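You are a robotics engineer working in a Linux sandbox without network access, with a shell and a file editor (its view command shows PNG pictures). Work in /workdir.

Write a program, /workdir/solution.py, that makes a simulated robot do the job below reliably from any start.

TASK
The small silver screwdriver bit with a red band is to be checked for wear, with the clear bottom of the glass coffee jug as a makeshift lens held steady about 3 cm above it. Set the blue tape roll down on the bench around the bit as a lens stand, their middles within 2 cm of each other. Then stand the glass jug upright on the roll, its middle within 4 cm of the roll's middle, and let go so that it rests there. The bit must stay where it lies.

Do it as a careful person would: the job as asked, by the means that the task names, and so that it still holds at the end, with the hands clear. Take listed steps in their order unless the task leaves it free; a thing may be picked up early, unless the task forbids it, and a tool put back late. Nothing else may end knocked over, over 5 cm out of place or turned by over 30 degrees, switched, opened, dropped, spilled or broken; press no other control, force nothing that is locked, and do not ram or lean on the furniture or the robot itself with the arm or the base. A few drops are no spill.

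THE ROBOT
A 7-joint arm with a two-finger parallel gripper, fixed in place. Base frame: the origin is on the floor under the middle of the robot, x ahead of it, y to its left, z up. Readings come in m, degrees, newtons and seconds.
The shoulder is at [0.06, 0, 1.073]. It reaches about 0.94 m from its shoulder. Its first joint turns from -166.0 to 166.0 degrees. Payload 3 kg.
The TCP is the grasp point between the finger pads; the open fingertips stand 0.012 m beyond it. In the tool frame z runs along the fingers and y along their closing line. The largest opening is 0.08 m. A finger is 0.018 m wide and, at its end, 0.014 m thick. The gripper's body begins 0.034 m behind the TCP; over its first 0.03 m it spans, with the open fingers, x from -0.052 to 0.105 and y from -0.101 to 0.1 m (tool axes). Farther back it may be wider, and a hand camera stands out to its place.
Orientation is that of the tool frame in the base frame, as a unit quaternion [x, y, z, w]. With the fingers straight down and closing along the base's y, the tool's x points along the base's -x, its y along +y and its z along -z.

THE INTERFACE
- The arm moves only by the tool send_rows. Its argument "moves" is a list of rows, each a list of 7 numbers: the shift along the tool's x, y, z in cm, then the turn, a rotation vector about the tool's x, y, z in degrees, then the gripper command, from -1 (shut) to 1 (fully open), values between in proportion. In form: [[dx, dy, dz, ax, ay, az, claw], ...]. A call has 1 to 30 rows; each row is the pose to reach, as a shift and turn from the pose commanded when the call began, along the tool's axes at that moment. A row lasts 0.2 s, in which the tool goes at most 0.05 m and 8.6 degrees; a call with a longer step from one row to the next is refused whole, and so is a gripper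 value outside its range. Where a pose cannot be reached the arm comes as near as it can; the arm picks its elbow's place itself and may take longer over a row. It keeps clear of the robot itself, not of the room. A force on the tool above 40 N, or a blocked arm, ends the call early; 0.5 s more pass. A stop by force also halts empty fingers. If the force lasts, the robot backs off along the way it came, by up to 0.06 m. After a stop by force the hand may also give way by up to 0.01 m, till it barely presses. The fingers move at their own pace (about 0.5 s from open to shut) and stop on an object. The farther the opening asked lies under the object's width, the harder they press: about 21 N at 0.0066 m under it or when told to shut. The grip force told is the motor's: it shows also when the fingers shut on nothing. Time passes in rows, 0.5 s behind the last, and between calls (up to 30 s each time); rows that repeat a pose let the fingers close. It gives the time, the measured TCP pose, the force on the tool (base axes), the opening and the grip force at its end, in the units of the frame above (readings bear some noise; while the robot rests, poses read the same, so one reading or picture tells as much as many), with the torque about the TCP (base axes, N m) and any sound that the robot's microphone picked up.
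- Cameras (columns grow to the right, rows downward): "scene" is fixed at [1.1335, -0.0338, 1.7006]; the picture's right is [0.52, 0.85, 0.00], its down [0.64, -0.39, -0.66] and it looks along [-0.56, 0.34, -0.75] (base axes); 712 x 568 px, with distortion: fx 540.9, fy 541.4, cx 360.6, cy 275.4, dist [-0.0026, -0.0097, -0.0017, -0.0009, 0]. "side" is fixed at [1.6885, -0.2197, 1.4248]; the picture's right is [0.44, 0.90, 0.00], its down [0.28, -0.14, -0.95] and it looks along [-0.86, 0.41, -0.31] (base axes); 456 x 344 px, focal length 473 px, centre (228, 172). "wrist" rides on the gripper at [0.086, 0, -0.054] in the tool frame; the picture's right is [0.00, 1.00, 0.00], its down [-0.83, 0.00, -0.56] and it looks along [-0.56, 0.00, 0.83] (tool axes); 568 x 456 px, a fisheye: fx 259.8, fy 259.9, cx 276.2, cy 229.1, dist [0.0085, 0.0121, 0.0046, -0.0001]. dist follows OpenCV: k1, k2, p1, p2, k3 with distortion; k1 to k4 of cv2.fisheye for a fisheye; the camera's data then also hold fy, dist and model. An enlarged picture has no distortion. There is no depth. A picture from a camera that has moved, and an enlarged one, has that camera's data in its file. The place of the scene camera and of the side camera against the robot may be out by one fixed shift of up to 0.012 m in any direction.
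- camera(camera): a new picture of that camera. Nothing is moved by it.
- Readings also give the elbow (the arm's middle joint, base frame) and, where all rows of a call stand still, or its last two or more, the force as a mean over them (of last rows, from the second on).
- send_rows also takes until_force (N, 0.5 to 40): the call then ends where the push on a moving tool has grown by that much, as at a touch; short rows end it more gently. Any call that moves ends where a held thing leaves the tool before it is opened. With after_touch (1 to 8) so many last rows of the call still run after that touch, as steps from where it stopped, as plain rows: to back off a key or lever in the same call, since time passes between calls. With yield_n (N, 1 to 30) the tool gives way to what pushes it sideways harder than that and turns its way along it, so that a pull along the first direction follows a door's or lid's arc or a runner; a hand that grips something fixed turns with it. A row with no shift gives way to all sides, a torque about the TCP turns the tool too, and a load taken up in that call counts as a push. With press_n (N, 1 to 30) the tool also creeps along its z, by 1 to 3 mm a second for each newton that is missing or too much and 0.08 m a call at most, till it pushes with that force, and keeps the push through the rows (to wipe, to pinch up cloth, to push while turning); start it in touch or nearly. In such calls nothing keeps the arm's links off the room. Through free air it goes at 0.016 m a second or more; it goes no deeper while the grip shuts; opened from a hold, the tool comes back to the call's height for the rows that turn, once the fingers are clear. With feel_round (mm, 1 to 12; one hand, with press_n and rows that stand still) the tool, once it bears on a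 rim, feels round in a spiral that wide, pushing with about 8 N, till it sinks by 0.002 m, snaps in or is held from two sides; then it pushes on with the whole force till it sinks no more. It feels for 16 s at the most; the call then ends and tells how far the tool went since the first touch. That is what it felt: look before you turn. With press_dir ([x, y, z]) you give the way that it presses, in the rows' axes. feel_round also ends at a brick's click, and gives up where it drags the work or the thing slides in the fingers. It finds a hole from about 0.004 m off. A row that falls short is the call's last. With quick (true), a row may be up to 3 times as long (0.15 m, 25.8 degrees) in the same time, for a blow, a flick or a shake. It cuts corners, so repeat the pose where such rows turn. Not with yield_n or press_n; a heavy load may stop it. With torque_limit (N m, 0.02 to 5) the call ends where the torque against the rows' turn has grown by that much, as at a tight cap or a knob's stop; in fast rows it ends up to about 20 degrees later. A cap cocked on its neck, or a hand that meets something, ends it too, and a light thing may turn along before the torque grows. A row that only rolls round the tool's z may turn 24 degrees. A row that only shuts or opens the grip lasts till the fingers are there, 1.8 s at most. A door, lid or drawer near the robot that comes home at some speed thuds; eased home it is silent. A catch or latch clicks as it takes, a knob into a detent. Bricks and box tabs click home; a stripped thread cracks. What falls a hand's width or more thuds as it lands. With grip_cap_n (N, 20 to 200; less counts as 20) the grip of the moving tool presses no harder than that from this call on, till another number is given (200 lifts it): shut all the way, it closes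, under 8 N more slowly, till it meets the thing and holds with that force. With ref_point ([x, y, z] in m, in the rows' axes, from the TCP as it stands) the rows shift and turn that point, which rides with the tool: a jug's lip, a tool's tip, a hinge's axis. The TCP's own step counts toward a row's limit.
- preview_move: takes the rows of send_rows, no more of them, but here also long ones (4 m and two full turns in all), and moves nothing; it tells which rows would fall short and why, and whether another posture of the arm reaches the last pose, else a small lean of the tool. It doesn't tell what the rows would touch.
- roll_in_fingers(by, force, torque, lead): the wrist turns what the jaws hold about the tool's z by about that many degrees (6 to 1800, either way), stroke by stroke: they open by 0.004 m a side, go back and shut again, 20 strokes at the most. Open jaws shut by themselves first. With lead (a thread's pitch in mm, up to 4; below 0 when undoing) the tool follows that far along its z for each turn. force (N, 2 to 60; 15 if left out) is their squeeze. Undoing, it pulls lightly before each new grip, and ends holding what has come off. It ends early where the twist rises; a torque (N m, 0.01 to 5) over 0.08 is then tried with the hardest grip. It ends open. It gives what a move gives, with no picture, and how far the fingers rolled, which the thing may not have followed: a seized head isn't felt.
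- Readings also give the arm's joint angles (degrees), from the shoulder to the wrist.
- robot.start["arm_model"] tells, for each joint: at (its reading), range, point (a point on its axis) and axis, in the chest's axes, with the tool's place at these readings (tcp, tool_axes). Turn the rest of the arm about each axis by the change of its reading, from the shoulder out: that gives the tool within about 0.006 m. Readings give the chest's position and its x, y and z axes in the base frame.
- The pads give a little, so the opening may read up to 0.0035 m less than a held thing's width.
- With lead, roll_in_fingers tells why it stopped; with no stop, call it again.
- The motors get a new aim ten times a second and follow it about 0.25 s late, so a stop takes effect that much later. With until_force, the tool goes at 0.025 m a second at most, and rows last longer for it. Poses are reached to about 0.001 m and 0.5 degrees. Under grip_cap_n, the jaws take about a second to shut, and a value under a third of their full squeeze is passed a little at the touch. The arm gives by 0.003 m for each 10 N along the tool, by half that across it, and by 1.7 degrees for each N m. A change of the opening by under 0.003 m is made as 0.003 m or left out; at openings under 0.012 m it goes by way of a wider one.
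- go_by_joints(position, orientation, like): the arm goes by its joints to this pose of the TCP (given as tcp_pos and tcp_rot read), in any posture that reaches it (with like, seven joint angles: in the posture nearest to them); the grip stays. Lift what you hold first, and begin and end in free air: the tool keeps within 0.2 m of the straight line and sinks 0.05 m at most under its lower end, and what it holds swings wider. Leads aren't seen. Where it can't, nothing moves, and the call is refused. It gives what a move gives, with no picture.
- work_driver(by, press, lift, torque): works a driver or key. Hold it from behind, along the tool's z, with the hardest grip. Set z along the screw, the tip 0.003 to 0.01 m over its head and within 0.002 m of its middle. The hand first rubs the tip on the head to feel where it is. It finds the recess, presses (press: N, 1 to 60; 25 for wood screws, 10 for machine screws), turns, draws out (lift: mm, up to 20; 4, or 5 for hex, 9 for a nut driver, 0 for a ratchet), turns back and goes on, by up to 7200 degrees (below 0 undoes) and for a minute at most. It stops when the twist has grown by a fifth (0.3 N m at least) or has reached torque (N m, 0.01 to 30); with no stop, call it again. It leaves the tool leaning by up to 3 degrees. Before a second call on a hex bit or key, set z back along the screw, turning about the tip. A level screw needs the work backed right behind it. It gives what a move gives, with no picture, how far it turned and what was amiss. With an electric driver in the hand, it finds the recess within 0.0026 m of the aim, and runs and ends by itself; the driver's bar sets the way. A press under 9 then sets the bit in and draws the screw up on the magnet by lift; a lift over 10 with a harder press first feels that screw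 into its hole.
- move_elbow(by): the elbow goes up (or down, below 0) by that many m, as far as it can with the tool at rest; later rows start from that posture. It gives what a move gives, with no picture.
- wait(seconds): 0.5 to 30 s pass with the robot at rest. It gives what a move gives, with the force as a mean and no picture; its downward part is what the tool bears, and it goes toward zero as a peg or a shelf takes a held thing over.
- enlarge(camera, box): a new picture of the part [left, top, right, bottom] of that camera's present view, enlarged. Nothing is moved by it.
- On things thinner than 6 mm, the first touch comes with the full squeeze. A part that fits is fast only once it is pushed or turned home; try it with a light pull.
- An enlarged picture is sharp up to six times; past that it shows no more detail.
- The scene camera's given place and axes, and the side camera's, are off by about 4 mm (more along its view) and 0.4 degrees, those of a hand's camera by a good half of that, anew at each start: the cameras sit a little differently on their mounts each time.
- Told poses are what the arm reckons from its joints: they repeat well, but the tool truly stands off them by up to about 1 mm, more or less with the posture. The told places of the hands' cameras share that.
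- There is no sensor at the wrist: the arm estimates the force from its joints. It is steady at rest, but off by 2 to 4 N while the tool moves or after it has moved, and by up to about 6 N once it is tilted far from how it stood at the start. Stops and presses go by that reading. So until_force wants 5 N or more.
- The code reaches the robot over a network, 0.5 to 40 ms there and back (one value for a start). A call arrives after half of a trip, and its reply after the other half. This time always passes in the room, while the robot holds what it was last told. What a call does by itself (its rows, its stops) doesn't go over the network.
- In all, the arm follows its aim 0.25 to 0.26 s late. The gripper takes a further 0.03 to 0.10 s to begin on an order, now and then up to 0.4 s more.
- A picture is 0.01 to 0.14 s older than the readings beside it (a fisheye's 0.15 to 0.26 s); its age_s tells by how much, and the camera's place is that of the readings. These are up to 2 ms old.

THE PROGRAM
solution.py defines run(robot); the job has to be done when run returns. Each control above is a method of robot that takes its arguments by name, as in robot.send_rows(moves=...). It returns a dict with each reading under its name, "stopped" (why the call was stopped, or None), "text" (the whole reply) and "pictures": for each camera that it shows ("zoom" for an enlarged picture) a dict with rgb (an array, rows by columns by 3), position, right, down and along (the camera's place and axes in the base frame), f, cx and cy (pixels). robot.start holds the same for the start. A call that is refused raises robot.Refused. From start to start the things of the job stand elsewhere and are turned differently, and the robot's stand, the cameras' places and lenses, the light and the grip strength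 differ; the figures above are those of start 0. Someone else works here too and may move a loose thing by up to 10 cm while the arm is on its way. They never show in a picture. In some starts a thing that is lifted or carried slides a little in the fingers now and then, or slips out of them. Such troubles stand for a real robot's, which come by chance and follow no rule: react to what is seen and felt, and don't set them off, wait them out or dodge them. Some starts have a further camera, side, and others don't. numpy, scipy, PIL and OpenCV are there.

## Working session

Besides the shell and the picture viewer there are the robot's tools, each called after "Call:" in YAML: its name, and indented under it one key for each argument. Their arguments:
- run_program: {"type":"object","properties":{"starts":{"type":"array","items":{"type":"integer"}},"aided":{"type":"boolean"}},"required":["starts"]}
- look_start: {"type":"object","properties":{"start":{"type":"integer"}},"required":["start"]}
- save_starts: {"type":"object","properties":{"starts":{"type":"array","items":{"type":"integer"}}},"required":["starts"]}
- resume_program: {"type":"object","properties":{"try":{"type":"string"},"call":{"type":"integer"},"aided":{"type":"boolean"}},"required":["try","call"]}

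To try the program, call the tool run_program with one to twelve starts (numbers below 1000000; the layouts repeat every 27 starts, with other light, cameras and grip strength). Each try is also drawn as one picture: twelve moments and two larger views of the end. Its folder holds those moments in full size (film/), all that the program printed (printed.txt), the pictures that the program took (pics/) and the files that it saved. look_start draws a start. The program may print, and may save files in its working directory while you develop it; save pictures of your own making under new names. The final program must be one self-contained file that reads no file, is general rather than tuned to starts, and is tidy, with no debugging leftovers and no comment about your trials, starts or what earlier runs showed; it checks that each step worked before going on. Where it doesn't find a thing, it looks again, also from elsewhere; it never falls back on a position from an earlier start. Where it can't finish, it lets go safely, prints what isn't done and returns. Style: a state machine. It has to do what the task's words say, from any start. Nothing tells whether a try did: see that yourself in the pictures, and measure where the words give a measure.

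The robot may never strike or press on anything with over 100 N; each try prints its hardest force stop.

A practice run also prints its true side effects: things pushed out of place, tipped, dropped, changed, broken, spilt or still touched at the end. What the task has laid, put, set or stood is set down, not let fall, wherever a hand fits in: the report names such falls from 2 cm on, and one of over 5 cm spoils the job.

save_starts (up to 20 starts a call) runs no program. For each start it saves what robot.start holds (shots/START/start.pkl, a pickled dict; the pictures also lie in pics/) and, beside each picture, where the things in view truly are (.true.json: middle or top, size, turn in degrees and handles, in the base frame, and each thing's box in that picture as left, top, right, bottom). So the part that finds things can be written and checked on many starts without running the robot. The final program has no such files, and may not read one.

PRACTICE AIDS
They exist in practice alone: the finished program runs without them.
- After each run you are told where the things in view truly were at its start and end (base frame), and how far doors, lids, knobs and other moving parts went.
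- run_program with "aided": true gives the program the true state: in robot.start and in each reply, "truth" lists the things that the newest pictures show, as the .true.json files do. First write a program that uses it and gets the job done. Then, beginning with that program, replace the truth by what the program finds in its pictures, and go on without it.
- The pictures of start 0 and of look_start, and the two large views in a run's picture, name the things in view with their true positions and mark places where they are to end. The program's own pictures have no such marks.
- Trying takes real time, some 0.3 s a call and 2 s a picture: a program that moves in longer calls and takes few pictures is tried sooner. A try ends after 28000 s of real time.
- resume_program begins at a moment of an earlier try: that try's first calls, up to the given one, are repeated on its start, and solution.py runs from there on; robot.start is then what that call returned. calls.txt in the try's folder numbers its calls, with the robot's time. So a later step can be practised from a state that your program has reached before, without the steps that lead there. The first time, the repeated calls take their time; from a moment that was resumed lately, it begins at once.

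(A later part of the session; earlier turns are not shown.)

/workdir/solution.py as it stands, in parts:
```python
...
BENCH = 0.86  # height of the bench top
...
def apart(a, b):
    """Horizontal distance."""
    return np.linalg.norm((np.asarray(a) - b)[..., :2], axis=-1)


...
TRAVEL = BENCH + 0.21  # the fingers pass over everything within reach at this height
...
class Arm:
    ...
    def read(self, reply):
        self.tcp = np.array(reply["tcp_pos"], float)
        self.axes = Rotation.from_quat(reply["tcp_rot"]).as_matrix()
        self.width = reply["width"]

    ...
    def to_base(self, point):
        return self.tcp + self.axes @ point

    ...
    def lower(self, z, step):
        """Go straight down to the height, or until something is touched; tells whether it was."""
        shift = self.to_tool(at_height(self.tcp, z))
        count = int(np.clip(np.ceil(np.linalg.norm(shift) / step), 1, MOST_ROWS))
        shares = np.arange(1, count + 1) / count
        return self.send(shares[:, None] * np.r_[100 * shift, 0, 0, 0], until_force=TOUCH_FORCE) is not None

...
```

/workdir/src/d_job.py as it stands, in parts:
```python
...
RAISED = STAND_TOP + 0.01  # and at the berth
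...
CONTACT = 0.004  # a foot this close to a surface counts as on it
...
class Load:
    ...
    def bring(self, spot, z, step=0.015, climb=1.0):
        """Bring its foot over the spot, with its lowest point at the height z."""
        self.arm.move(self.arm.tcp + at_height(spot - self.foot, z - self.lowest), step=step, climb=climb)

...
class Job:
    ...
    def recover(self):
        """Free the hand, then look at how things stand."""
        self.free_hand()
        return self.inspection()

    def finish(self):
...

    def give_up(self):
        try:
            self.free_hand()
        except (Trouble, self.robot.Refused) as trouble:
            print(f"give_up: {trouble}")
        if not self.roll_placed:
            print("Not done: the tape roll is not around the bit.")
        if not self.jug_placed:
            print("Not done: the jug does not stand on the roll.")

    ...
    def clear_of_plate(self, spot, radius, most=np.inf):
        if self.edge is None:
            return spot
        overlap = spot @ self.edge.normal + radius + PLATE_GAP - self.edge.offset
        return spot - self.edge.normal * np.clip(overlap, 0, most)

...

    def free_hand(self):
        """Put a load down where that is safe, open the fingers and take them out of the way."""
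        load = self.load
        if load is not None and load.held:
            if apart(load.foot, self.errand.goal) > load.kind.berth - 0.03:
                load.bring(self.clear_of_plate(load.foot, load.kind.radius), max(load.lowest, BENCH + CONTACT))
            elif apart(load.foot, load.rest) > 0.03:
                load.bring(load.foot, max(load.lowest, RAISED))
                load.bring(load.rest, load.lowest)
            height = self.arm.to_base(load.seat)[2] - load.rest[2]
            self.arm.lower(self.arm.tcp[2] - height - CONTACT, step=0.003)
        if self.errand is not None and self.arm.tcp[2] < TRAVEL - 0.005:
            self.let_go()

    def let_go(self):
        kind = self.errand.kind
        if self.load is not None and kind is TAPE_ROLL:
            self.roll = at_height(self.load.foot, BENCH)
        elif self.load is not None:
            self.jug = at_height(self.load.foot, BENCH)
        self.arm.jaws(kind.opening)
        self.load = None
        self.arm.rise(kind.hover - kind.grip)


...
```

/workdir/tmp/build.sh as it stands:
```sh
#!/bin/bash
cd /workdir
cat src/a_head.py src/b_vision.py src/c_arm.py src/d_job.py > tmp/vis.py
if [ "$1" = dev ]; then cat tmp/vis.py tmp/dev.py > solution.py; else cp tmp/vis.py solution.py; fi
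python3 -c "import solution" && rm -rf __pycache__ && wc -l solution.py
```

```bash
cd /workdir && python3 - <<'E'
p='src/d_job.py'; s=open(p).read()
a=s.index('    def free_hand(self):'); b=s.index('    def let_go(self):')
s=s[:a]+'''    def take_load_aside(self):
        """Bring a load that is still held over a place where it can stand."""
        load = self.load
        if load is None or not load.held:
            return
        if apart(load.foot, self.errand.goal) > load.kind.berth - 0.03:
            load.bring(self.clear_of_plate(load.foot, load.kind.radius), max(load.lowest, BENCH + CONTACT))
        elif apart(load.foot, load.rest) > 0.03:
            load.bring(load.foot, max(load.lowest, RAISED))
            load.bring(load.rest, load.lowest)

    def free_hand(self):
        """Lower a load until it touches, open the fingers and take them out of the way."""
        load = self.load
        if load is not None and load.held:
            height = self.arm.to_base(load.seat)[2] - load.rest[2]
            self.arm.lower(self.arm.tcp[2] - height - CONTACT, step=0.003)
        if self.errand is not None and self.arm.tcp[2] < TRAVEL - 0.005:
            self.let_go()

'''+s[b:]
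s=s.replace('''        """Free the hand, then look at how things stand."""
        self.free_hand()
''','''        """Free the hand, then look at how things stand."""
        self.take_load_aside()
        self.free_hand()
''')
s=s.replace('''    def give_up(self):
        try:
            self.free_hand()
        except (Trouble, self.robot.Refused) as trouble:
            print(f"give_up: {trouble}")
''','''    def give_up(self):
        """Let go safely and tell what is not done."""
        for step in (self.take_load_aside, self.free_hand):
            try:
                step()
            except (Trouble, self.robot.Refused) as trouble:
                print(f"{step.__name__}: {trouble}")
''')
s=s.replace('''        if self.errand is not None and self.arm.tcp[2] < TRAVEL - 0.005:
            self.let_go()''','''        if load is not None or (self.errand is not None and self.arm.tcp[2] < TRAVEL - 0.005):
            self.let_go()''')
open(p,'w').write(s)
E
tmp/build.sh && grep -n -i -E 'truth|open\(|pickle|debug|trial|TODO' solution.py; cp solution.py tmp/final_a.py
```

```text
947 solution.py
```

Call:
run_program:
  starts: [1080,1081,1082,1083,1084,1085,1086,1087,1088,1089,1090,1091]

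```text
start 1080: the program ran to its end; ended at 78 s after 51 calls; force stops 0; side effects: none; picture: runs/013_start1080/film.png
truly, at the start (base frame, m): painter's tape roll middle [0.601, 0.499, 0.878], turned -11.0 degrees; gluing bench top top [0.714, 0.332, 0.86], turned -45.0 degrees; coffee jug middle [0.893, 0.161, 0.926], turned 159.0 degrees; driver bit middle [0.741, 0.384, 0.863], turned 135.0 degrees
truly, at the end (base frame, m): painter's tape roll middle [0.731, 0.375, 0.878], turned -12.0 degrees; gluing bench top top [0.714, 0.332, 0.86], turned -45.0 degrees; coffee jug middle [0.713, 0.373, 0.962], turned 166.0 degrees; driver bit middle [0.741, 0.384, 0.863], turned 135.0 degrees; frame clamp ram middle [0.829, 0.578, 0.911], slid to -0.0 (shut 0.0, open 0.035); frame clamp air valve middle [0.867, 0.655, 0.976], turned to -25.0 degrees (shut -25.0, open 25.0); gluing bench middle drawer middle [0.696, 0.484, 0.718], slid to 0.0 (shut 0.0, open 0.36)
truly, parts that move: frame clamp ram slides from 0 (shut) to 35 (open) mm: -0 at the start, -0 to -0 on the way, -0 at the end; frame clamp air valve turns from -25 (shut) to 25 (open) degrees: -25 at the start, -25 to -25 on the way, -25 at the end; gluing bench middle drawer slides from 0 (shut) to 360 (open) mm: 0 at the start, 0 to 0 on the way, 0 at the end; edge bander lever turns from 0 (shut) to 60 (open) degrees: 0 at the start, 0 to 0 on the way, 0 at the end; gluing bench left drawer slides from 0 (shut) to 360 (open) mm: 0 at the start, 0 to 0 on the way, 0 at the end; gluing bench right drawer slides from 0 (shut) to 360 (open) mm: 0 at the start, 0 to 0 on the way, 0 at the end
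Done: the roll surrounds the bit, and the jug stands on the roll.

start 1081: the program ran to its end; ended at 64 s after 49 calls; force stops 0; side effects: none; picture: runs/013_start1081/film.png
truly, at the start (base frame, m): painter's tape roll middle [0.522, 0.472, 0.878], turned 55.0 degrees; gluing bench top top [0.679, 0.297, 0.86], turned -45.0 degrees; coffee jug middle [0.856, 0.09, 0.926], turned -135.0 degrees; driver bit middle [0.68, 0.272, 0.863], turned 135.0 degrees
truly, at the end (base frame, m): painter's tape roll middle [0.678, 0.269, 0.878], turned 55.0 degrees; gluing bench top top [0.679, 0.297, 0.86], turned -45.0 degrees; coffee jug middle [0.66, 0.253, 0.962], turned -137.0 degrees; driver bit middle [0.68, 0.272, 0.863], turned 135.0 degrees; frame clamp ram middle [0.794, 0.543, 0.911], slid to -0.0 (shut 0.0, open 0.035); frame clamp air valve middle [0.832, 0.62, 0.976], turned to -25.0 degrees (shut -25.0, open 25.0)
truly, parts that move: frame clamp ram slides from 0 (shut) to 35 (open) mm: -0 at the start, -0 to -0 on the way, -0 at the end; frame clamp air valve turns from -25 (shut) to 25 (open) degrees: -25 at the start, -25 to -25 on the way, -25 at the end; gluing bench middle drawer slides from 0 (shut) to 360 (open) mm: 0 at the start, 0 to 0 on the way, 0 at the end; edge bander lever turns from 0 (shut) to 60 (open) degrees: 0 at the start, 0 to 0 on the way, 0 at the end; gluing bench left drawer slides from 0 (shut) to 360 (open) mm: 0 at the start, 0 to 0 on the way, 0 at the end; gluing bench right drawer slides from 0 (shut) to 360 (open) mm: 0 at the start, 0 to 0 on the way, 0 at the end
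Done: the roll surrounds the bit, and the jug stands on the roll.

start 1082: the program ran to its end; ended at 61 s after 49 calls; force stops 0; side effects: none; picture: runs/013_start1082/film.png
truly, at the start (base frame, m): painter's tape roll middle [0.448, 0.505, 0.878], turned 128.0 degrees; gluing bench top top [0.608, 0.368, 0.86], turned -45.0 degrees; coffee jug middle [0.788, 0.158, 0.926], turned -135.0 degrees; driver bit middle [0.674, 0.287, 0.863], turned 135.0 degrees
truly, at the end (base frame, m): painter's tape roll middle [0.673, 0.289, 0.878], turned 118.0 degrees; gluing bench top top [0.608, 0.368, 0.86], turned -45.0 degrees; coffee jug middle [0.656, 0.277, 0.962], turned -141.0 degrees; driver bit middle [0.674, 0.287, 0.863], turned 135.0 degrees; frame clamp ram middle [0.723, 0.613, 0.911], slid to -0.0 (shut 0.0, open 0.035); frame clamp air valve middle [0.761, 0.69, 0.976], turned to -25.0 degrees (shut -25.0, open 25.0)
truly, parts that move: frame clamp ram slides from 0 (shut) to 35 (open) mm: -0 at the start, -0 to -0 on the way, -0 at the end; frame clamp air valve turns from -25 (shut) to 25 (open) degrees: -25 at the start, -25 to -25 on the way, -25 at the end; gluing bench middle drawer slides from 0 (shut) to 360 (open) mm: 0 at the start, 0 to 0 on the way, 0 at the end; gluing bench left drawer slides from 0 (shut) to 360 (open) mm: 0 at the start, 0 to 0 on the way, 0 at the end; gluing bench right drawer slides from 0 (shut) to 360 (open) mm: 0 at the start, 0 to 0 on the way, 0 at the end
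Done: the roll surrounds the bit, and the jug stands on the roll.

start 1083: the program ran to its end; ended at 60 s after 50 calls; force stops 0; side effects: none; picture: runs/013_start1083/film.png
truly, at the start (base frame, m): painter's tape roll middle [0.468, 0.471, 0.878], turned 102.0 degrees; gluing bench top top [0.679, 0.297, 0.86], turned -45.0 degrees; coffee jug middle [0.767, 0.223, 0.926], turned -89.0 degrees; driver bit middle [0.635, 0.398, 0.863], turned 135.0 degrees
truly, at the end (base frame, m): painter's tape roll middle [0.633, 0.397, 0.878], turned 104.0 degrees; gluing bench top top [0.679, 0.297, 0.86], turned -45.0 degrees; coffee jug middle [0.634, 0.378, 0.962], turned -83.0 degrees; driver bit middle [0.635, 0.398, 0.863], turned 135.0 degrees; frame clamp ram middle [0.794, 0.543, 0.911], slid to -0.0 (shut 0.0, open 0.035); frame clamp air valve middle [0.832, 0.619, 0.976], turned to -25.0 degrees (shut -25.0, open 25.0); edge bander plug middle [0.554, 0.737, 0.922], turned -45.0 degrees; gluing bench middle drawer middle [0.66, 0.448, 0.718], slid to 0.0 (shut 0.0, open 0.36)
truly, parts that move: frame clamp ram slides from 0 (shut) to 35 (open) mm: -0 at the start, -0 to -0 on the way, -0 at the end; frame clamp air valve turns from -25 (shut) to 25 (open) degrees: -25 at the start, -25 to -25 on the way, -25 at the end; gluing bench middle drawer slides from 0 (shut) to 360 (open) mm: 0 at the start, 0 to 0 on the way, 0 at the end; edge bander lever turns from 0 (shut) to 60 (open) degrees: 0 at the start, 0 to 0 on the way, 0 at the end; gluing bench left drawer slides from 0 (shut) to 360 (open) mm: 0 at the start, 0 to 0 on the way, 0 at the end
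Done: the roll surrounds the bit, and the jug stands on the roll.

start 1084: the program ran to its end; ended at 79 s after 59 calls; force stops 0; side effects: none; picture: runs/013_start1084/film.png
truly, at the start (base frame, m): painter's tape roll middle [0.514, 0.524, 0.878], turned 118.0 degrees; gluing bench top top [0.679, 0.368, 0.86], turned -45.0 degrees; coffee jug middle [0.855, 0.198, 0.926], turned -61.0 degrees; driver bit middle [0.727, 0.393, 0.863], turned 135.0 degrees
truly, at the end (base frame, m): painter's tape roll middle [0.717, 0.385, 0.878], turned 115.0 degrees; gluing bench top top [0.679, 0.368, 0.86], turned -45.0 degrees; coffee jug middle [0.725, 0.366, 0.962], turned -63.0 degrees; driver bit middle [0.727, 0.393, 0.863], turned 135.0 degrees; frame clamp ram middle [0.794, 0.613, 0.911], slid to -0.0 (shut 0.0, open 0.035); frame clamp air valve middle [0.832, 0.69, 0.976], turned to -25.0 degrees (shut -25.0, open 25.0); gluing bench middle drawer middle [0.66, 0.519, 0.718], slid to 0.0 (shut 0.0, open 0.36)
truly, parts that move: frame clamp ram slides from 0 (shut) to 35 (open) mm: -0 at the start, -0 to -0 on the way, -0 at the end; frame clamp air valve turns from -25 (shut) to 25 (open) degrees: -25 at the start, -25 to -25 on the way, -25 at the end; gluing bench middle drawer slides from 0 (shut) to 360 (open) mm: 0 at the start, 0 to 0 on the way, 0 at the end; edge bander lever turns from 0 (shut) to 60 (open) degrees: 0 at the start, 0 to 0 on the way, 0 at the end; gluing bench left drawer slides from 0 (shut) to 360 (open) mm: 0 at the start, 0 to 0 on the way, 0 at the end; edge bander hot bar slides from 0 (shut) to 24 (open) mm: 0 at the start, 0 to 0 on the way, 0 at the end; gluing bench right drawer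 slides from 0 (shut) to 360 (open) mm: 0 at the start, 0 to 0 on the way, 0 at the end
grip: the tape roll is not where it was
Done: the roll surrounds the bit, and the jug stands on the roll.

start 1085: the program ran to its end; ended at 63 s after 49 calls; force stops 0; side effects: none; picture: runs/013_start1085/film.png
truly, at the start (base frame, m): painter's tape roll middle [0.56, 0.513, 0.878], turned 177.0 degrees; gluing bench top top [0.679, 0.368, 0.86], turned -45.0 degrees; coffee jug middle [0.84, 0.228, 0.926], turned -127.0 degrees; driver bit middle [0.674, 0.441, 0.863], turned 135.0 degrees
truly, at the end (base frame, m): painter's tape roll middle [0.67, 0.439, 0.878], turned 179.0 degrees; gluing bench top top [0.679, 0.368, 0.86], turned -45.0 degrees; coffee jug middle [0.661, 0.42, 0.962], turned -118.0 degrees; driver bit middle [0.674, 0.441, 0.863], turned 135.0 degrees; frame clamp ram middle [0.794, 0.613, 0.911], slid to -0.0 (shut 0.0, open 0.035); frame clamp air valve middle [0.832, 0.69, 0.976], turned to -25.0 degrees (shut -25.0, open 25.0); gluing bench middle drawer middle [0.66, 0.519, 0.718], slid to 0.0 (shut 0.0, open 0.36); edge bander plug middle [0.554, 0.808, 0.922], turned -45.0 degrees
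truly, parts that move: frame clamp ram slides from 0 (shut) to 35 (open) mm: -0 at the start, -0 to -0 on the way, -0 at the end; frame clamp air valve turns from -25 (shut) to 25 (open) degrees: -25 at the start, -25 to -25 on the way, -25 at the end; gluing bench middle drawer slides from 0 (shut) to 360 (open) mm: 0 at the start, 0 to 0 on the way, 0 at the end; gluing bench right drawer slides from 0 (shut) to 360 (open) mm: 0 at the start, 0 to 0 on the way, 0 at the end
Done: the roll surrounds the bit, and the jug stands on the roll.

start 1086: the program ran to its end; ended at 81 s after 66 calls; force stops 0; side effects: none; picture: runs/013_start1086/film.png
truly, at the start (base frame, m): painter's tape roll middle [0.44, 0.534, 0.878], turned 100.0 degrees; gluing bench top top [0.608, 0.368, 0.86], turned -45.0 degrees; coffee jug middle [0.727, 0.226, 0.926], turned -142.0 degrees; driver bit middle [0.625, 0.392, 0.863], turned 135.0 degrees
truly, at the end (base frame, m): painter's tape roll middle [0.623, 0.392, 0.878], turned 104.0 degrees; gluing bench top top [0.608, 0.368, 0.86], turned -45.0 degrees; coffee jug middle [0.606, 0.379, 0.962], turned -135.0 degrees; driver bit middle [0.625, 0.392, 0.863], turned 135.0 degrees; frame clamp ram middle [0.723, 0.613, 0.911], slid to -0.0 (shut 0.0, open 0.035); frame clamp air valve middle [0.761, 0.69, 0.976], turned to -25.0 degrees (shut -25.0, open 25.0); gluing bench middle drawer middle [0.59, 0.519, 0.718], slid to 0.0 (shut 0.0, open 0.36)
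truly, parts that move: frame clamp ram slides from 0 (shut) to 35 (open) mm: -0 at the start, -0 to -0 on the way, -0 at the end; frame clamp air valve turns from -25 (shut) to 25 (open) degrees: -25 at the start, -25 to -25 on the way, -25 at the end; gluing bench middle drawer slides from 0 (shut) to 360 (open) mm: 0 at the start, 0 to 0 on the way, 0 at the end; edge bander lever turns from 0 (shut) to 60 (open) degrees: 0 at the start, 0 to 0 on the way, 0 at the end; gluing bench left drawer slides from 0 (shut) to 360 (open) mm: 0 at the start, 0 to 0 on the way, 0 at the end; gluing bench right drawer slides from 0 (shut) to 360 (open) mm: 0 at the start, 0 to 0 on the way, 0 at the end
carry: the tape roll has slid in the fingers
Done: the roll surrounds the bit, and the jug stands on the roll.

start 1087: the program ran to its end; ended at 62 s after 50 calls; force stops 0; side effects: none; picture: runs/013_start1087/film.png
truly, at the start (base frame, m): painter's tape roll middle [0.505, 0.488, 0.878], turned -160.0 degrees; gluing bench top top [0.679, 0.297, 0.86], turned -45.0 degrees; coffee jug middle [0.805, 0.141, 0.926], turned -135.0 degrees; driver bit middle [0.69, 0.292, 0.863], turned 135.0 degrees; short shelf middle [0.163, 0.799, 0.888], turned -45.0 degrees; raw shelf middle [0.163, 0.799, 0.869], turned -45.0 degrees; edge bander plug middle [0.554, 0.738, 0.922], turned -45.0 degrees
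truly, at the end (base frame, m): painter's tape roll middle [0.687, 0.29, 0.878], turned -157.0 degrees; gluing bench top top [0.679, 0.297, 0.86], turned -45.0 degrees; coffee jug middle [0.674, 0.279, 0.962], turned -137.0 degrees; driver bit middle [0.69, 0.292, 0.863], turned 135.0 degrees; frame clamp ram middle [0.794, 0.543, 0.911], slid to -0.0 (shut 0.0, open 0.035); frame clamp air valve middle [0.832, 0.62, 0.976], turned to -25.0 degrees (shut -25.0, open 25.0); gluing bench middle drawer middle [0.66, 0.448, 0.718], slid to 0.0 (shut 0.0, open 0.36)
truly, parts that move: frame clamp ram slides from 0 (shut) to 35 (open) mm: -0 at the start, -0 to -0 on the way, -0 at the end; frame clamp air valve turns from -25 (shut) to 25 (open) degrees: -25 at the start, -25 to -25 on the way, -25 at the end; gluing bench middle drawer slides from 0 (shut) to 360 (open) mm: 0 at the start, 0 to 0 on the way, 0 at the end; edge bander lever turns from 0 (shut) to 60 (open) degrees: 0 at the start, 0 to 0 on the way, 0 at the end; gluing bench left drawer slides from 0 (shut) to 360 (open) mm: 0 at the start, 0 to 0 on the way, 0 at the end; gluing bench right drawer slides from 0 (shut) to 360 (open) mm: 0 at the start, 0 to 0 on the way, 0 at the end
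Done: the roll surrounds the bit, and the jug stands on the roll.

start 1088: the program ran to its end; ended at 62 s after 46 calls; force stops 0; side effects: none; picture: runs/013_start1088/film.png
truly, at the start (base frame, m): painter's tape roll middle [0.486, 0.551, 0.878], turned 133.0 degrees; gluing bench top top [0.608, 0.368, 0.86], turned -45.0 degrees; coffee jug middle [0.737, 0.236, 0.926], turned -161.0 degrees; driver bit middle [0.511, 0.448, 0.863], turned 135.0 degrees
truly, at the end (base frame, m): painter's tape roll middle [0.508, 0.447, 0.878], turned 135.0 degrees; gluing bench top top [0.608, 0.368, 0.86], turned -45.0 degrees; coffee jug middle [0.484, 0.444, 0.962], turned -162.0 degrees; driver bit middle [0.511, 0.448, 0.863], turned 135.0 degrees; frame clamp ram middle [0.723, 0.613, 0.911], slid to -0.0 (shut 0.0, open 0.035); frame clamp air valve middle [0.761, 0.69, 0.976], turned to -25.0 degrees (shut -25.0, open 25.0); edge bander plug middle [0.483, 0.808, 0.922], turned -45.0 degrees; gluing bench middle drawer middle [0.59, 0.519, 0.718], slid to 0.0 (shut 0.0, open 0.36)
truly, parts that move: frame clamp ram slides from 0 (shut) to 35 (open) mm: -0 at the start, -0 to -0 on the way, -0 at the end; frame clamp air valve turns from -25 (shut) to 25 (open) degrees: -25 at the start, -25 to -25 on the way, -25 at the end; gluing bench middle drawer slides from 0 (shut) to 360 (open) mm: 0 at the start, 0 to 0 on the way, 0 at the end; edge bander lever turns from 0 (shut) to 60 (open) degrees: 0 at the start, 0 to 0 on the way, 0 at the end; gluing bench left drawer slides from 0 (shut) to 360 (open) mm: 0 at the start, 0 to 0 on the way, 0 at the end; gluing bench right drawer slides from 0 (shut) to 360 (open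) mm: 0 at the start, 0 to 0 on the way, 0 at the end
Done: the roll surrounds the bit, and the jug stands on the roll.

start 1089: the program ran to its end; ended at 74 s after 58 calls; force stops 0; side effects: none; picture: runs/013_start1089/film.png
truly, at the start (base frame, m): painter's tape roll middle [0.501, 0.442, 0.878], turned -116.0 degrees; gluing bench top top [0.679, 0.297, 0.86], turned -45.0 degrees; coffee jug middle [0.802, 0.144, 0.926], turned -135.0 degrees; driver bit middle [0.62, 0.369, 0.863], turned 135.0 degrees; short shelf middle [0.163, 0.799, 0.888], turned -45.0 degrees; raw shelf middle [0.163, 0.799, 0.869], turned -45.0 degrees
truly, at the end (base frame, m): painter's tape roll middle [0.617, 0.368, 0.878], turned -121.0 degrees; gluing bench top top [0.679, 0.297, 0.86], turned -45.0 degrees; coffee jug middle [0.599, 0.353, 0.962], turned -133.0 degrees; driver bit middle [0.62, 0.369, 0.863], turned 135.0 degrees; frame clamp ram middle [0.794, 0.543, 0.911], slid to -0.0 (shut 0.0, open 0.035); frame clamp air valve middle [0.832, 0.62, 0.976], turned to -25.0 degrees (shut -25.0, open 25.0); gluing bench middle drawer middle [0.66, 0.448, 0.718], slid to 0.0 (shut 0.0, open 0.36); edge bander plug middle [0.554, 0.738, 0.922], turned -45.0 degrees
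truly, parts that move: frame clamp ram slides from 0 (shut) to 35 (open) mm: -0 at the start, -0 to -0 on the way, -0 at the end; frame clamp air valve turns from -25 (shut) to 25 (open) degrees: -25 at the start, -25 to -25 on the way, -25 at the end; gluing bench middle drawer slides from 0 (shut) to 360 (open) mm: 0 at the start, 0 to 0 on the way, 0 at the end; gluing bench left drawer slides from 0 (shut) to 360 (open) mm: 0 at the start, 0 to 0 on the way, 0 at the end; gluing bench right drawer slides from 0 (shut) to 360 (open) mm: 0 at the start, 0 to 0 on the way, 0 at the end
grip: the glass jug is not where it was
Done: the roll surrounds the bit, and the jug stands on the roll.

start 1090: the program ran to its end; ended at 69 s after 52 calls; force stops 0; side effects: none; picture: runs/013_start1090/film.png
truly, at the start (base frame, m): painter's tape roll middle [0.48, 0.404, 0.878], turned -9.0 degrees; gluing bench top top [0.644, 0.261, 0.86], turned -45.0 degrees; coffee jug middle [0.839, 0.075, 0.926], turned 132.0 degrees; driver bit middle [0.611, 0.325, 0.863], turned 135.0 degrees
truly, at the end (base frame, m): painter's tape roll middle [0.607, 0.325, 0.878], turned -15.0 degrees; gluing bench top top [0.644, 0.261, 0.86], turned -45.0 degrees; coffee jug middle [0.596, 0.329, 0.962], turned 131.0 degrees; driver bit middle [0.611, 0.325, 0.863], turned 135.0 degrees; frame clamp ram middle [0.758, 0.507, 0.911], slid to -0.0 (shut 0.0, open 0.035); frame clamp air valve middle [0.796, 0.584, 0.976], turned to -25.0 degrees (shut -25.0, open 25.0); gluing bench middle drawer middle [0.625, 0.413, 0.718], slid to 0.0 (shut 0.0, open 0.36); edge bander plug middle [0.518, 0.702, 0.922], turned -45.0 degrees
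truly, parts that move: frame clamp ram slides from 0 (shut) to 35 (open) mm: -0 at the start, -0 to -0 on the way, -0 at the end; frame clamp air valve turns from -25 (shut) to 25 (open) degrees: -25 at the start, -25 to -25 on the way, -25 at the end; gluing bench middle drawer slides from 0 (shut) to 360 (open) mm: 0 at the start, 0 to 0 on the way, 0 at the end; gluing bench left drawer slides from 0 (shut) to 360 (open) mm: 0 at the start, 0 to 0 on the way, 0 at the end; gluing bench right drawer slides from 0 (shut) to 360 (open) mm: 0 at the start, 0 to 0 on the way, 0 at the end
Done: the roll surrounds the bit, and the jug stands on the roll.

start 1091: the program ran to its end; ended at 63 s after 46 calls; force stops 0; side effects: none; picture: runs/013_start1091/film.png
truly, at the start (base frame, m): painter's tape roll middle [0.487, 0.544, 0.878], turned -27.0 degrees; gluing bench top top [0.679, 0.368, 0.86], turned -45.0 degrees; coffee jug middle [0.788, 0.228, 0.926], turned -135.0 degrees; driver bit middle [0.585, 0.496, 0.863], turned 135.0 degrees
truly, at the end (base frame, m): painter's tape roll middle [0.582, 0.495, 0.878], turned -26.0 degrees; gluing bench top top [0.679, 0.368, 0.86], turned -45.0 degrees; coffee jug middle [0.565, 0.483, 0.962], turned -137.0 degrees; driver bit middle [0.585, 0.496, 0.863], turned 135.0 degrees; frame clamp ram middle [0.794, 0.613, 0.911], slid to -0.0 (shut 0.0, open 0.035); frame clamp air valve middle [0.832, 0.69, 0.976], turned to -25.0 degrees (shut -25.0, open 25.0); edge bander plug middle [0.554, 0.808, 0.922], turned -45.0 degrees; gluing bench middle drawer middle [0.66, 0.519, 0.718], slid to 0.0 (shut 0.0, open 0.36)
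truly, parts that move: frame clamp ram slides from 0 (shut) to 35 (open) mm: -0 at the start, -0 to -0 on the way, -0 at the end; frame clamp air valve turns from -25 (shut) to 25 (open) degrees: -25 at the start, -25 to -25 on the way, -25 at the end; gluing bench middle drawer slides from 0 (shut) to 360 (open) mm: 0 at the start, 0 to 0 on the way, 0 at the end; edge bander lever turns from 0 (shut) to 60 (open) degrees: 0 at the start, 0 to 0 on the way, 0 at the end; gluing bench left drawer slides from 0 (shut) to 360 (open) mm: 0 at the start, 0 to 0 on the way, 0 at the end; gluing bench right drawer slides from 0 (shut) to 360 (open) mm: 0 at the start, 0 to 0 on the way, 0 at the end
Done: the roll surrounds the bit, and the jug stands on the roll.
```

```bash
cd /workdir && diff solution.py tmp/final_a.py && echo same && wc -l solution.py && ls
```

```text
same
947 solution.py
pics
runs
shots
solution.py
src
start0
tmp
```

Call:
run_program:
  starts: [1092,1093,1094,1095,1096,1097,1098,1099,1100,1101,1102,1103]

```text
start 1092: the program ran to its end; ended at 72 s after 59 calls; force stops 0; side effects: none; picture: runs/014_start1092/film.png
truly, at the start (base frame, m): painter's tape roll middle [0.454, 0.465, 0.878], turned 48.0 degrees; gluing bench top top [0.608, 0.297, 0.86], turned -45.0 degrees; coffee jug middle [0.758, 0.163, 0.926], turned -158.0 degrees; driver bit middle [0.666, 0.302, 0.863], turned 135.0 degrees; frame clamp ram middle [0.723, 0.543, 0.911], slid to -0.0 (shut 0.0, open 0.035)
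truly, at the end (base frame, m): painter's tape roll middle [0.664, 0.301, 0.878], turned 51.0 degrees; gluing bench top top [0.608, 0.297, 0.86], turned -45.0 degrees; coffee jug middle [0.641, 0.295, 0.962], turned -162.0 degrees; driver bit middle [0.666, 0.302, 0.863], turned 135.0 degrees; frame clamp ram middle [0.723, 0.543, 0.911], slid to -0.0 (shut 0.0, open 0.035); frame clamp air valve middle [0.761, 0.62, 0.976], turned to -25.0 degrees (shut -25.0, open 25.0); gluing bench middle drawer middle [0.59, 0.448, 0.718], slid to 0.0 (shut 0.0, open 0.36)
truly, parts that move: frame clamp ram slides from 0 (shut) to 35 (open) mm: -0 at the start, -0 to -0 on the way, -0 at the end; frame clamp air valve turns from -25 (shut) to 25 (open) degrees: -25 at the start, -25 to -25 on the way, -25 at the end; gluing bench middle drawer slides from 0 (shut) to 360 (open) mm: 0 at the start, 0 to 0 on the way, 0 at the end; edge bander lever turns from 0 (shut) to 60 (open) degrees: 0 at the start, 0 to 0 on the way, 0 at the end; gluing bench left drawer slides from 0 (shut) to 360 (open) mm: 0 at the start, 0 to 0 on the way, 0 at the end; gluing bench right drawer slides from 0 (shut) to 360 (open) mm: 0 at the start, 0 to 0 on the way, 0 at the end
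grip: the tape roll is not where it was
Done: the roll surrounds the bit, and the jug stands on the roll.

start 1093: the program ran to its end; ended at 62 s after 49 calls; force stops 0; side effects: none; picture: runs/014_start1093/film.png
truly, at the start (base frame, m): painter's tape roll middle [0.519, 0.561, 0.878], turned -42.0 degrees; gluing bench top top [0.679, 0.368, 0.86], turned -45.0 degrees; coffee jug middle [0.793, 0.26, 0.926], turned 77.0 degrees; driver bit middle [0.57, 0.46, 0.863], turned 135.0 degrees
truly, at the end (base frame, m): painter's tape roll middle [0.569, 0.458, 0.878], turned -44.0 degrees; gluing bench top top [0.679, 0.368, 0.86], turned -45.0 degrees; coffee jug middle [0.572, 0.479, 0.962], turned 74.0 degrees; driver bit middle [0.57, 0.46, 0.863], turned 135.0 degrees; frame clamp ram middle [0.794, 0.613, 0.911], slid to -0.0 (shut 0.0, open 0.035); frame clamp air valve middle [0.832, 0.69, 0.976], turned to -25.0 degrees (shut -25.0, open 25.0); edge bander plug middle [0.554, 0.808, 0.922], turned -45.0 degrees; gluing bench middle drawer middle [0.66, 0.519, 0.718], slid to 0.0 (shut 0.0, open 0.36)
truly, parts that move: frame clamp ram slides from 0 (shut) to 35 (open) mm: -0 at the start, -0 to -0 on the way, -0 at the end; frame clamp air valve turns from -25 (shut) to 25 (open) degrees: -25 at the start, -25 to -25 on the way, -25 at the end; gluing bench middle drawer slides from 0 (shut) to 360 (open) mm: 0 at the start, 0 to 0 on the way, 0 at the end; edge bander lever turns from 0 (shut) to 60 (open) degrees: 0 at the start, 0 to 0 on the way, 0 at the end; gluing bench left drawer slides from 0 (shut) to 360 (open) mm: 0 at the start, 0 to 0 on the way, 0 at the end; gluing bench right drawer slides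 from 0 (shut) to 360 (open) mm: 0 at the start, 0 to 0 on the way, 0 at the end
Done: the roll surrounds the bit, and the jug stands on the roll.

start 1094: the program ran to its end; ended at 62 s after 50 calls; force stops 0; side effects: none; picture: runs/014_start1094/film.png
truly, at the start (base frame, m): painter's tape roll middle [0.531, 0.491, 0.878], turned 64.0 degrees; gluing bench top top [0.679, 0.297, 0.86], turned -45.0 degrees; coffee jug middle [0.804, 0.135, 0.926], turned 132.0 degrees; driver bit middle [0.664, 0.385, 0.863], turned 135.0 degrees
truly, at the end (base frame, m): painter's tape roll middle [0.656, 0.379, 0.878], turned 59.0 degrees; gluing bench top top [0.679, 0.297, 0.86], turned -45.0 degrees; coffee jug middle [0.642, 0.4, 0.962], turned 131.0 degrees; driver bit middle [0.664, 0.385, 0.863], turned 135.0 degrees; frame clamp ram middle [0.794, 0.543, 0.911], slid to -0.0 (shut 0.0, open 0.035); frame clamp air valve middle [0.832, 0.619, 0.976], turned to -25.0 degrees (shut -25.0, open 25.0); gluing bench middle drawer middle [0.66, 0.448, 0.718], slid to 0.0 (shut 0.0, open 0.36); edge bander plug middle [0.554, 0.737, 0.922], turned -45.0 degrees
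truly, parts that move: frame clamp ram slides from 0 (shut) to 35 (open) mm: -0 at the start, -0 to -0 on the way, -0 at the end; frame clamp air valve turns from -25 (shut) to 25 (open) degrees: -25 at the start, -25 to -25 on the way, -25 at the end; gluing bench middle drawer slides from 0 (shut) to 360 (open) mm: 0 at the start, 0 to 0 on the way, 0 at the end; edge bander lever turns from 0 (shut) to 60 (open) degrees: 0 at the start, 0 to 0 on the way, 0 at the end; gluing bench left drawer slides from 0 (shut) to 360 (open) mm: 0 at the start, 0 to 0 on the way, 0 at the end; gluing bench right drawer slides from 0 (shut) to 360 (open) mm: 0 at the start, 0 to 0 on the way, 0 at the end
Done: the roll surrounds the bit, and the jug stands on the roll.

start 1095: the program ran to its end; ended at 113 s after 85 calls; force stops 0; side effects: none; picture: runs/014_start1095/film.png
truly, at the start (base frame, m): painter's tape roll middle [0.085, 0.743, 0.878], turned -44.0 degrees; gluing bench top top [0.22, 0.74, 0.86], turned 0.0 degrees; coffee jug middle [0.495, 0.783, 0.926], turned 0.0 degrees; driver bit middle [0.221, 0.742, 0.863], turned 180.0 degrees
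truly, at the end (base frame, m): painter's tape roll middle [0.221, 0.74, 0.878], turned -43.0 degrees; gluing bench top top [0.22, 0.74, 0.86], turned 0.0 degrees; coffee jug middle [0.24, 0.735, 0.962], turned -5.0 degrees; driver bit middle [0.221, 0.742, 0.863], turned 180.0 degrees; frame clamp ram middle [0.127, 0.995, 0.911], slid to -0.0 (shut 0.0, open 0.035); frame clamp air valve middle [0.1, 1.076, 0.976], turned to -25.0 degrees (shut -25.0, open 25.0); gluing bench middle drawer middle [0.1, 0.834, 0.718], slid to 0.0 (shut 0.0, open 0.36)
truly, parts that move: frame clamp ram slides from 0 (shut) to 35 (open) mm: -0 at the start, -0 to -0 on the way, -0 at the end; frame clamp air valve turns from -25 (shut) to 25 (open) degrees: -25 at the start, -25 to -25 on the way, -25 at the end; gluing bench middle drawer slides from 0 (shut) to 360 (open) mm: 0 at the start, 0 to 0 on the way, 0 at the end; gluing bench right drawer slides from 0 (shut) to 360 (open) mm: 0 at the start, 0 to 0 on the way, 0 at the end
carry: the glass jug has slid in the fingers
grip: the glass jug is not where it was
Done: the roll surrounds the bit, and the jug stands on the roll.

start 1096: the program ran to its end; ended at 73 s after 56 calls; force stops 0; side effects: none; picture: runs/014_start1096/film.png
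truly, at the start (base frame, m): painter's tape roll middle [0.544, 0.474, 0.878], turned 73.0 degrees; gluing bench top top [0.714, 0.332, 0.86], turned -45.0 degrees; coffee jug middle [0.87, 0.181, 0.926], turned -122.0 degrees; driver bit middle [0.696, 0.404, 0.863], turned 135.0 degrees; short shelf middle [0.198, 0.834, 0.888], turned -45.0 degrees; raw shelf middle [0.198, 0.834, 0.869], turned -45.0 degrees
truly, at the end (base frame, m): painter's tape roll middle [0.693, 0.403, 0.878], turned 65.0 degrees; gluing bench top top [0.714, 0.332, 0.86], turned -45.0 degrees; coffee jug middle [0.683, 0.386, 0.962], turned -122.0 degrees; driver bit middle [0.696, 0.404, 0.863], turned 135.0 degrees; frame clamp ram middle [0.829, 0.578, 0.911], slid to -0.0 (shut 0.0, open 0.035); frame clamp air valve middle [0.867, 0.655, 0.976], turned to -25.0 degrees (shut -25.0, open 25.0); gluing bench middle drawer middle [0.696, 0.484, 0.718], slid to 0.0 (shut 0.0, open 0.36); edge bander plug middle [0.589, 0.773, 0.922], turned -45.0 degrees
truly, parts that move: frame clamp ram slides from 0 (shut) to 35 (open) mm: -0 at the start, -0 to -0 on the way, -0 at the end; frame clamp air valve turns from -25 (shut) to 25 (open) degrees: -25 at the start, -25 to -25 on the way, -25 at the end; gluing bench middle drawer slides from 0 (shut) to 360 (open) mm: 0 at the start, 0 to 0 on the way, 0 at the end; gluing bench right drawer slides from 0 (shut) to 360 (open) mm: 0 at the start, 0 to 0 on the way, 0 at the end
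grip: the tape roll is not where it was
Done: the roll surrounds the bit, and the jug stands on the roll.

start 1097: the program ran to its end; ended at 64 s after 49 calls; force stops 0; side effects: none; picture: runs/014_start1097/film.png
truly, at the start (base frame, m): painter's tape roll middle [0.53, 0.521, 0.878], turned -93.0 degrees; gluing bench top top [0.714, 0.332, 0.86], turned -45.0 degrees; coffee jug middle [0.825, 0.192, 0.926], turned -135.0 degrees; driver bit middle [0.654, 0.402, 0.863], turned 135.0 degrees
truly, at the end (base frame, m): painter's tape roll middle [0.65, 0.401, 0.878], turned -86.0 degrees; gluing bench top top [0.714, 0.332, 0.86], turned -45.0 degrees; coffee jug middle [0.636, 0.385, 0.962], turned -127.0 degrees; driver bit middle [0.654, 0.402, 0.863], turned 135.0 degrees; frame clamp ram middle [0.829, 0.578, 0.911], slid to -0.0 (shut 0.0, open 0.035); frame clamp air valve middle [0.867, 0.655, 0.976], turned to -25.0 degrees (shut -25.0, open 25.0); gluing bench middle drawer middle [0.696, 0.484, 0.718], slid to 0.0 (shut 0.0, open 0.36); edge bander plug middle [0.589, 0.773, 0.922], turned -45.0 degrees
truly, parts that move: frame clamp ram slides from 0 (shut) to 35 (open) mm: -0 at the start, -0 to -0 on the way, -0 at the end; frame clamp air valve turns from -25 (shut) to 25 (open) degrees: -25 at the start, -25 to -25 on the way, -25 at the end; gluing bench middle drawer slides from 0 (shut) to 360 (open) mm: 0 at the start, 0 to 0 on the way, 0 at the end; edge bander lever turns from 0 (shut) to 60 (open) degrees: 0 at the start, 0 to 0 on the way, 0 at the end; gluing bench left drawer slides from 0 (shut) to 360 (open) mm: 0 at the start, 0 to 0 on the way, 0 at the end; gluing bench right drawer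 slides from 0 (shut) to 360 (open) mm: 0 at the start, 0 to 0 on the way, 0 at the end
Done: the roll surrounds the bit, and the jug stands on the roll.

start 1098: the program ran to its end; ended at 83 s after 68 calls; force stops 0; side effects: none; picture: runs/014_start1098/film.png
truly, at the start (base frame, m): painter's tape roll middle [0.472, 0.544, 0.878], turned -41.0 degrees; gluing bench top top [0.608, 0.368, 0.86], turned -45.0 degrees; coffee jug middle [0.756, 0.244, 0.926], turned -33.0 degrees; driver bit middle [0.622, 0.394, 0.863], turned 135.0 degrees
truly, at the end (base frame, m): painter's tape roll middle [0.62, 0.391, 0.878], turned -34.0 degrees; gluing bench top top [0.608, 0.368, 0.86], turned -45.0 degrees; coffee jug middle [0.632, 0.377, 0.962], turned -45.0 degrees; driver bit middle [0.622, 0.394, 0.863], turned 135.0 degrees; frame clamp ram middle [0.723, 0.613, 0.911], slid to -0.0 (shut 0.0, open 0.035); frame clamp air valve middle [0.761, 0.69, 0.976], turned to -25.0 degrees (shut -25.0, open 25.0); gluing bench middle drawer middle [0.59, 0.519, 0.718], slid to 0.0 (shut 0.0, open 0.36)
truly, parts that move: frame clamp ram slides from 0 (shut) to 35 (open) mm: -0 at the start, -0 to -0 on the way, -0 at the end; frame clamp air valve turns from -25 (shut) to 25 (open) degrees: -25 at the start, -25 to -25 on the way, -25 at the end; gluing bench middle drawer slides from 0 (shut) to 360 (open) mm: 0 at the start, 0 to 0 on the way, 0 at the end; edge bander lever turns from 0 (shut) to 60 (open) degrees: 0 at the start, 0 to 0 on the way, 0 at the end; gluing bench left drawer slides from 0 (shut) to 360 (open) mm: 0 at the start, 0 to 0 on the way, 0 at the end; gluing bench right drawer slides from 0 (shut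) to 360 (open) mm: 0 at the start, 0 to 0 on the way, 0 at the end
cross: the glass jug has slid in the fingers
Done: the roll surrounds the bit, and the jug stands on the roll.

start 1099: the program ran to its end; ended at 63 s after 49 calls; force stops 0; side effects: none; picture: runs/014_start1099/film.png
truly, at the start (base frame, m): painter's tape roll middle [0.539, 0.481, 0.878], turned 172.0 degrees; gluing bench top top [0.679, 0.368, 0.86], turned -45.0 degrees; coffee jug middle [0.868, 0.163, 0.926], turned -134.0 degrees; driver bit middle [0.731, 0.36, 0.863], turned 135.0 degrees
truly, at the end (base frame, m): painter's tape roll middle [0.729, 0.358, 0.878], turned 172.0 degrees; gluing bench top top [0.679, 0.368, 0.86], turned -45.0 degrees; coffee jug middle [0.718, 0.34, 0.962], turned -127.0 degrees; driver bit middle [0.731, 0.36, 0.863], turned 135.0 degrees; frame clamp ram middle [0.794, 0.613, 0.911], slid to -0.0 (shut 0.0, open 0.035); frame clamp air valve middle [0.832, 0.69, 0.976], turned to -25.0 degrees (shut -25.0, open 25.0); gluing bench middle drawer middle [0.66, 0.519, 0.718], slid to 0.0 (shut 0.0, open 0.36)
truly, parts that move: frame clamp ram slides from 0 (shut) to 35 (open) mm: -0 at the start, -0 to -0 on the way, -0 at the end; frame clamp air valve turns from -25 (shut) to 25 (open) degrees: -25 at the start, -25 to -25 on the way, -25 at the end; gluing bench middle drawer slides from 0 (shut) to 360 (open) mm: 0 at the start, 0 to 0 on the way, 0 at the end; gluing bench right drawer slides from 0 (shut) to 360 (open) mm: 0 at the start, 0 to 0 on the way, 0 at the end
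Done: the roll surrounds the bit, and the jug stands on the roll.

start 1100: the program ran to its end; ended at 77 s after 52 calls; force stops 0; side effects: none; picture: runs/014_start1100/film.png
truly, at the start (base frame, m): painter's tape roll middle [0.586, 0.45, 0.878], turned -4.0 degrees; gluing bench top top [0.679, 0.297, 0.86], turned -45.0 degrees; coffee jug middle [0.906, 0.084, 0.926], turned -177.0 degrees; driver bit middle [0.802, 0.251, 0.863], turned 135.0 degrees
truly, at the end (base frame, m): painter's tape roll middle [0.793, 0.242, 0.878], turned -4.0 degrees; gluing bench top top [0.679, 0.297, 0.86], turned -45.0 degrees; coffee jug middle [0.775, 0.241, 0.962], turned -176.0 degrees; driver bit middle [0.802, 0.251, 0.863], turned 135.0 degrees; frame clamp ram middle [0.794, 0.543, 0.911], slid to -0.0 (shut 0.0, open 0.035); frame clamp air valve middle [0.832, 0.619, 0.976], turned to -25.0 degrees (shut -25.0, open 25.0)
truly, parts that move: frame clamp ram slides from 0 (shut) to 35 (open) mm: -0 at the start, -0 to -0 on the way, -0 at the end; frame clamp air valve turns from -25 (shut) to 25 (open) degrees: -25 at the start, -25 to -25 on the way, -25 at the end; gluing bench middle drawer slides from 0 (shut) to 360 (open) mm: 0 at the start, 0 to 0 on the way, 0 at the end; edge bander lever turns from 0 (shut) to 60 (open) degrees: 0 at the start, 0 to 0 on the way, 0 at the end; gluing bench right drawer slides from 0 (shut) to 360 (open) mm: 0 at the start, 0 to 0 on the way, 0 at the end
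Done: the roll surrounds the bit, and the jug stands on the roll.

start 1101: the program ran to its end; ended at 66 s after 49 calls; force stops 0; side effects: none; picture: runs/014_start1101/film.png
truly, at the start (base frame, m): painter's tape roll middle [0.508, 0.501, 0.878], turned 163.0 degrees; gluing bench top top [0.679, 0.368, 0.86], turned -45.0 degrees; coffee jug middle [0.809, 0.237, 0.926], turned 129.0 degrees; driver bit middle [0.662, 0.438, 0.863], turned 135.0 degrees
truly, at the end (base frame, m): painter's tape roll middle [0.662, 0.438, 0.878], turned 165.0 degrees; gluing bench top top [0.679, 0.368, 0.86], turned -45.0 degrees; coffee jug middle [0.651, 0.451, 0.962], turned 131.0 degrees; driver bit middle [0.662, 0.438, 0.863], turned 135.0 degrees; frame clamp ram middle [0.794, 0.613, 0.911], slid to -0.0 (shut 0.0, open 0.035); frame clamp air valve middle [0.832, 0.69, 0.976], turned to -25.0 degrees (shut -25.0, open 25.0); gluing bench middle drawer middle [0.66, 0.519, 0.718], slid to 0.0 (shut 0.0, open 0.36); edge bander plug middle [0.554, 0.808, 0.922], turned -45.0 degrees
truly, parts that move: frame clamp ram slides from 0 (shut) to 35 (open) mm: -0 at the start, -0 to -0 on the way, -0 at the end; frame clamp air valve turns from -25 (shut) to 25 (open) degrees: -25 at the start, -25 to -25 on the way, -25 at the end; gluing bench middle drawer slides from 0 (shut) to 360 (open) mm: 0 at the start, 0 to 0 on the way, 0 at the end; gluing bench left drawer slides from 0 (shut) to 360 (open) mm: 0 at the start, 0 to 0 on the way, 0 at the end; gluing bench right drawer slides from 0 (shut) to 360 (open) mm: 0 at the start, 0 to 0 on the way, 0 at the end
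Done: the roll surrounds the bit, and the jug stands on the roll.

start 1102: the program ran to its end; ended at 61 s after 50 calls; force stops 0; side effects: none; picture: runs/014_start1102/film.png
truly, at the start (base frame, m): painter's tape roll middle [0.516, 0.475, 0.878], turned -96.0 degrees; gluing bench top top [0.679, 0.297, 0.86], turned -45.0 degrees; coffee jug middle [0.807, 0.188, 0.926], turned 25.0 degrees; driver bit middle [0.666, 0.311, 0.863], turned 135.0 degrees
truly, at the end (base frame, m): painter's tape roll middle [0.663, 0.31, 0.878], turned -91.0 degrees; gluing bench top top [0.679, 0.297, 0.86], turned -45.0 degrees; coffee jug middle [0.681, 0.323, 0.962], turned 25.0 degrees; driver bit middle [0.666, 0.311, 0.863], turned 135.0 degrees; frame clamp ram middle [0.794, 0.543, 0.911], slid to -0.0 (shut 0.0, open 0.035); frame clamp air valve middle [0.832, 0.619, 0.976], turned to -25.0 degrees (shut -25.0, open 25.0); gluing bench middle drawer middle [0.66, 0.448, 0.718], slid to 0.0 (shut 0.0, open 0.36)
truly, parts that move: frame clamp ram slides from 0 (shut) to 35 (open) mm: -0 at the start, -0 to -0 on the way, -0 at the end; frame clamp air valve turns from -25 (shut) to 25 (open) degrees: -25 at the start, -25 to -25 on the way, -25 at the end; gluing bench middle drawer slides from 0 (shut) to 360 (open) mm: 0 at the start, 0 to 0 on the way, 0 at the end; edge bander lever turns from 0 (shut) to 60 (open) degrees: 0 at the start, 0 to 0 on the way, 0 at the end; gluing bench left drawer slides from 0 (shut) to 360 (open) mm: 0 at the start, 0 to 0 on the way, 0 at the end; gluing bench right drawer slides from 0 (shut) to 360 (open) mm: 0 at the start, 0 to 0 on the way, 0 at the end
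Done: the roll surrounds the bit, and the jug stands on the roll.

start 1103: the program ran to its end; ended at 76 s after 59 calls; force stops 0; side effects: none; picture: runs/014_start1103/film.png
truly, at the start (base frame, m): painter's tape roll middle [0.483, 0.537, 0.878], turned 75.0 degrees; gluing bench top top [0.644, 0.332, 0.86], turned -45.0 degrees; coffee jug middle [0.761, 0.206, 0.926], turned -176.0 degrees; driver bit middle [0.611, 0.403, 0.863], turned 135.0 degrees
truly, at the end (base frame, m): painter's tape roll middle [0.609, 0.403, 0.878], turned 79.0 degrees; gluing bench top top [0.644, 0.332, 0.86], turned -45.0 degrees; coffee jug middle [0.587, 0.401, 0.962], turned -170.0 degrees; driver bit middle [0.611, 0.403, 0.863], turned 135.0 degrees; frame clamp ram middle [0.758, 0.578, 0.911], slid to -0.0 (shut 0.0, open 0.035); frame clamp air valve middle [0.796, 0.655, 0.976], turned to -25.0 degrees (shut -25.0, open 25.0); gluing bench middle drawer middle [0.625, 0.483, 0.718], slid to 0.0 (shut 0.0, open 0.36); edge bander plug middle [0.518, 0.773, 0.922], turned -45.0 degrees
truly, parts that move: frame clamp ram slides from 0 (shut) to 35 (open) mm: -0 at the start, -0 to -0 on the way, -0 at the end; frame clamp air valve turns from -25 (shut) to 25 (open) degrees: -25 at the start, -25 to -25 on the way, -25 at the end; gluing bench middle drawer slides from 0 (shut) to 360 (open) mm: 0 at the start, 0 to 0 on the way, 0 at the end; edge bander lever turns from 0 (shut) to 60 (open) degrees: 0 at the start, 0 to 0 on the way, 0 at the end; gluing bench left drawer slides from 0 (shut) to 360 (open) mm: 0 at the start, 0 to 0 on the way, 0 at the end; edge bander hot bar slides from 0 (shut) to 24 (open) mm: 0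 at the start, 0 to 0 on the way, 0 at the end; gluing bench right drawer slides from 0 (shut) to 360 (open) mm: 0 at the start, 0 to 0 on the way, 0 at the end
grip: the tape roll is not where it was
Done: the roll surrounds the bit, and the jug stands on the roll.
```

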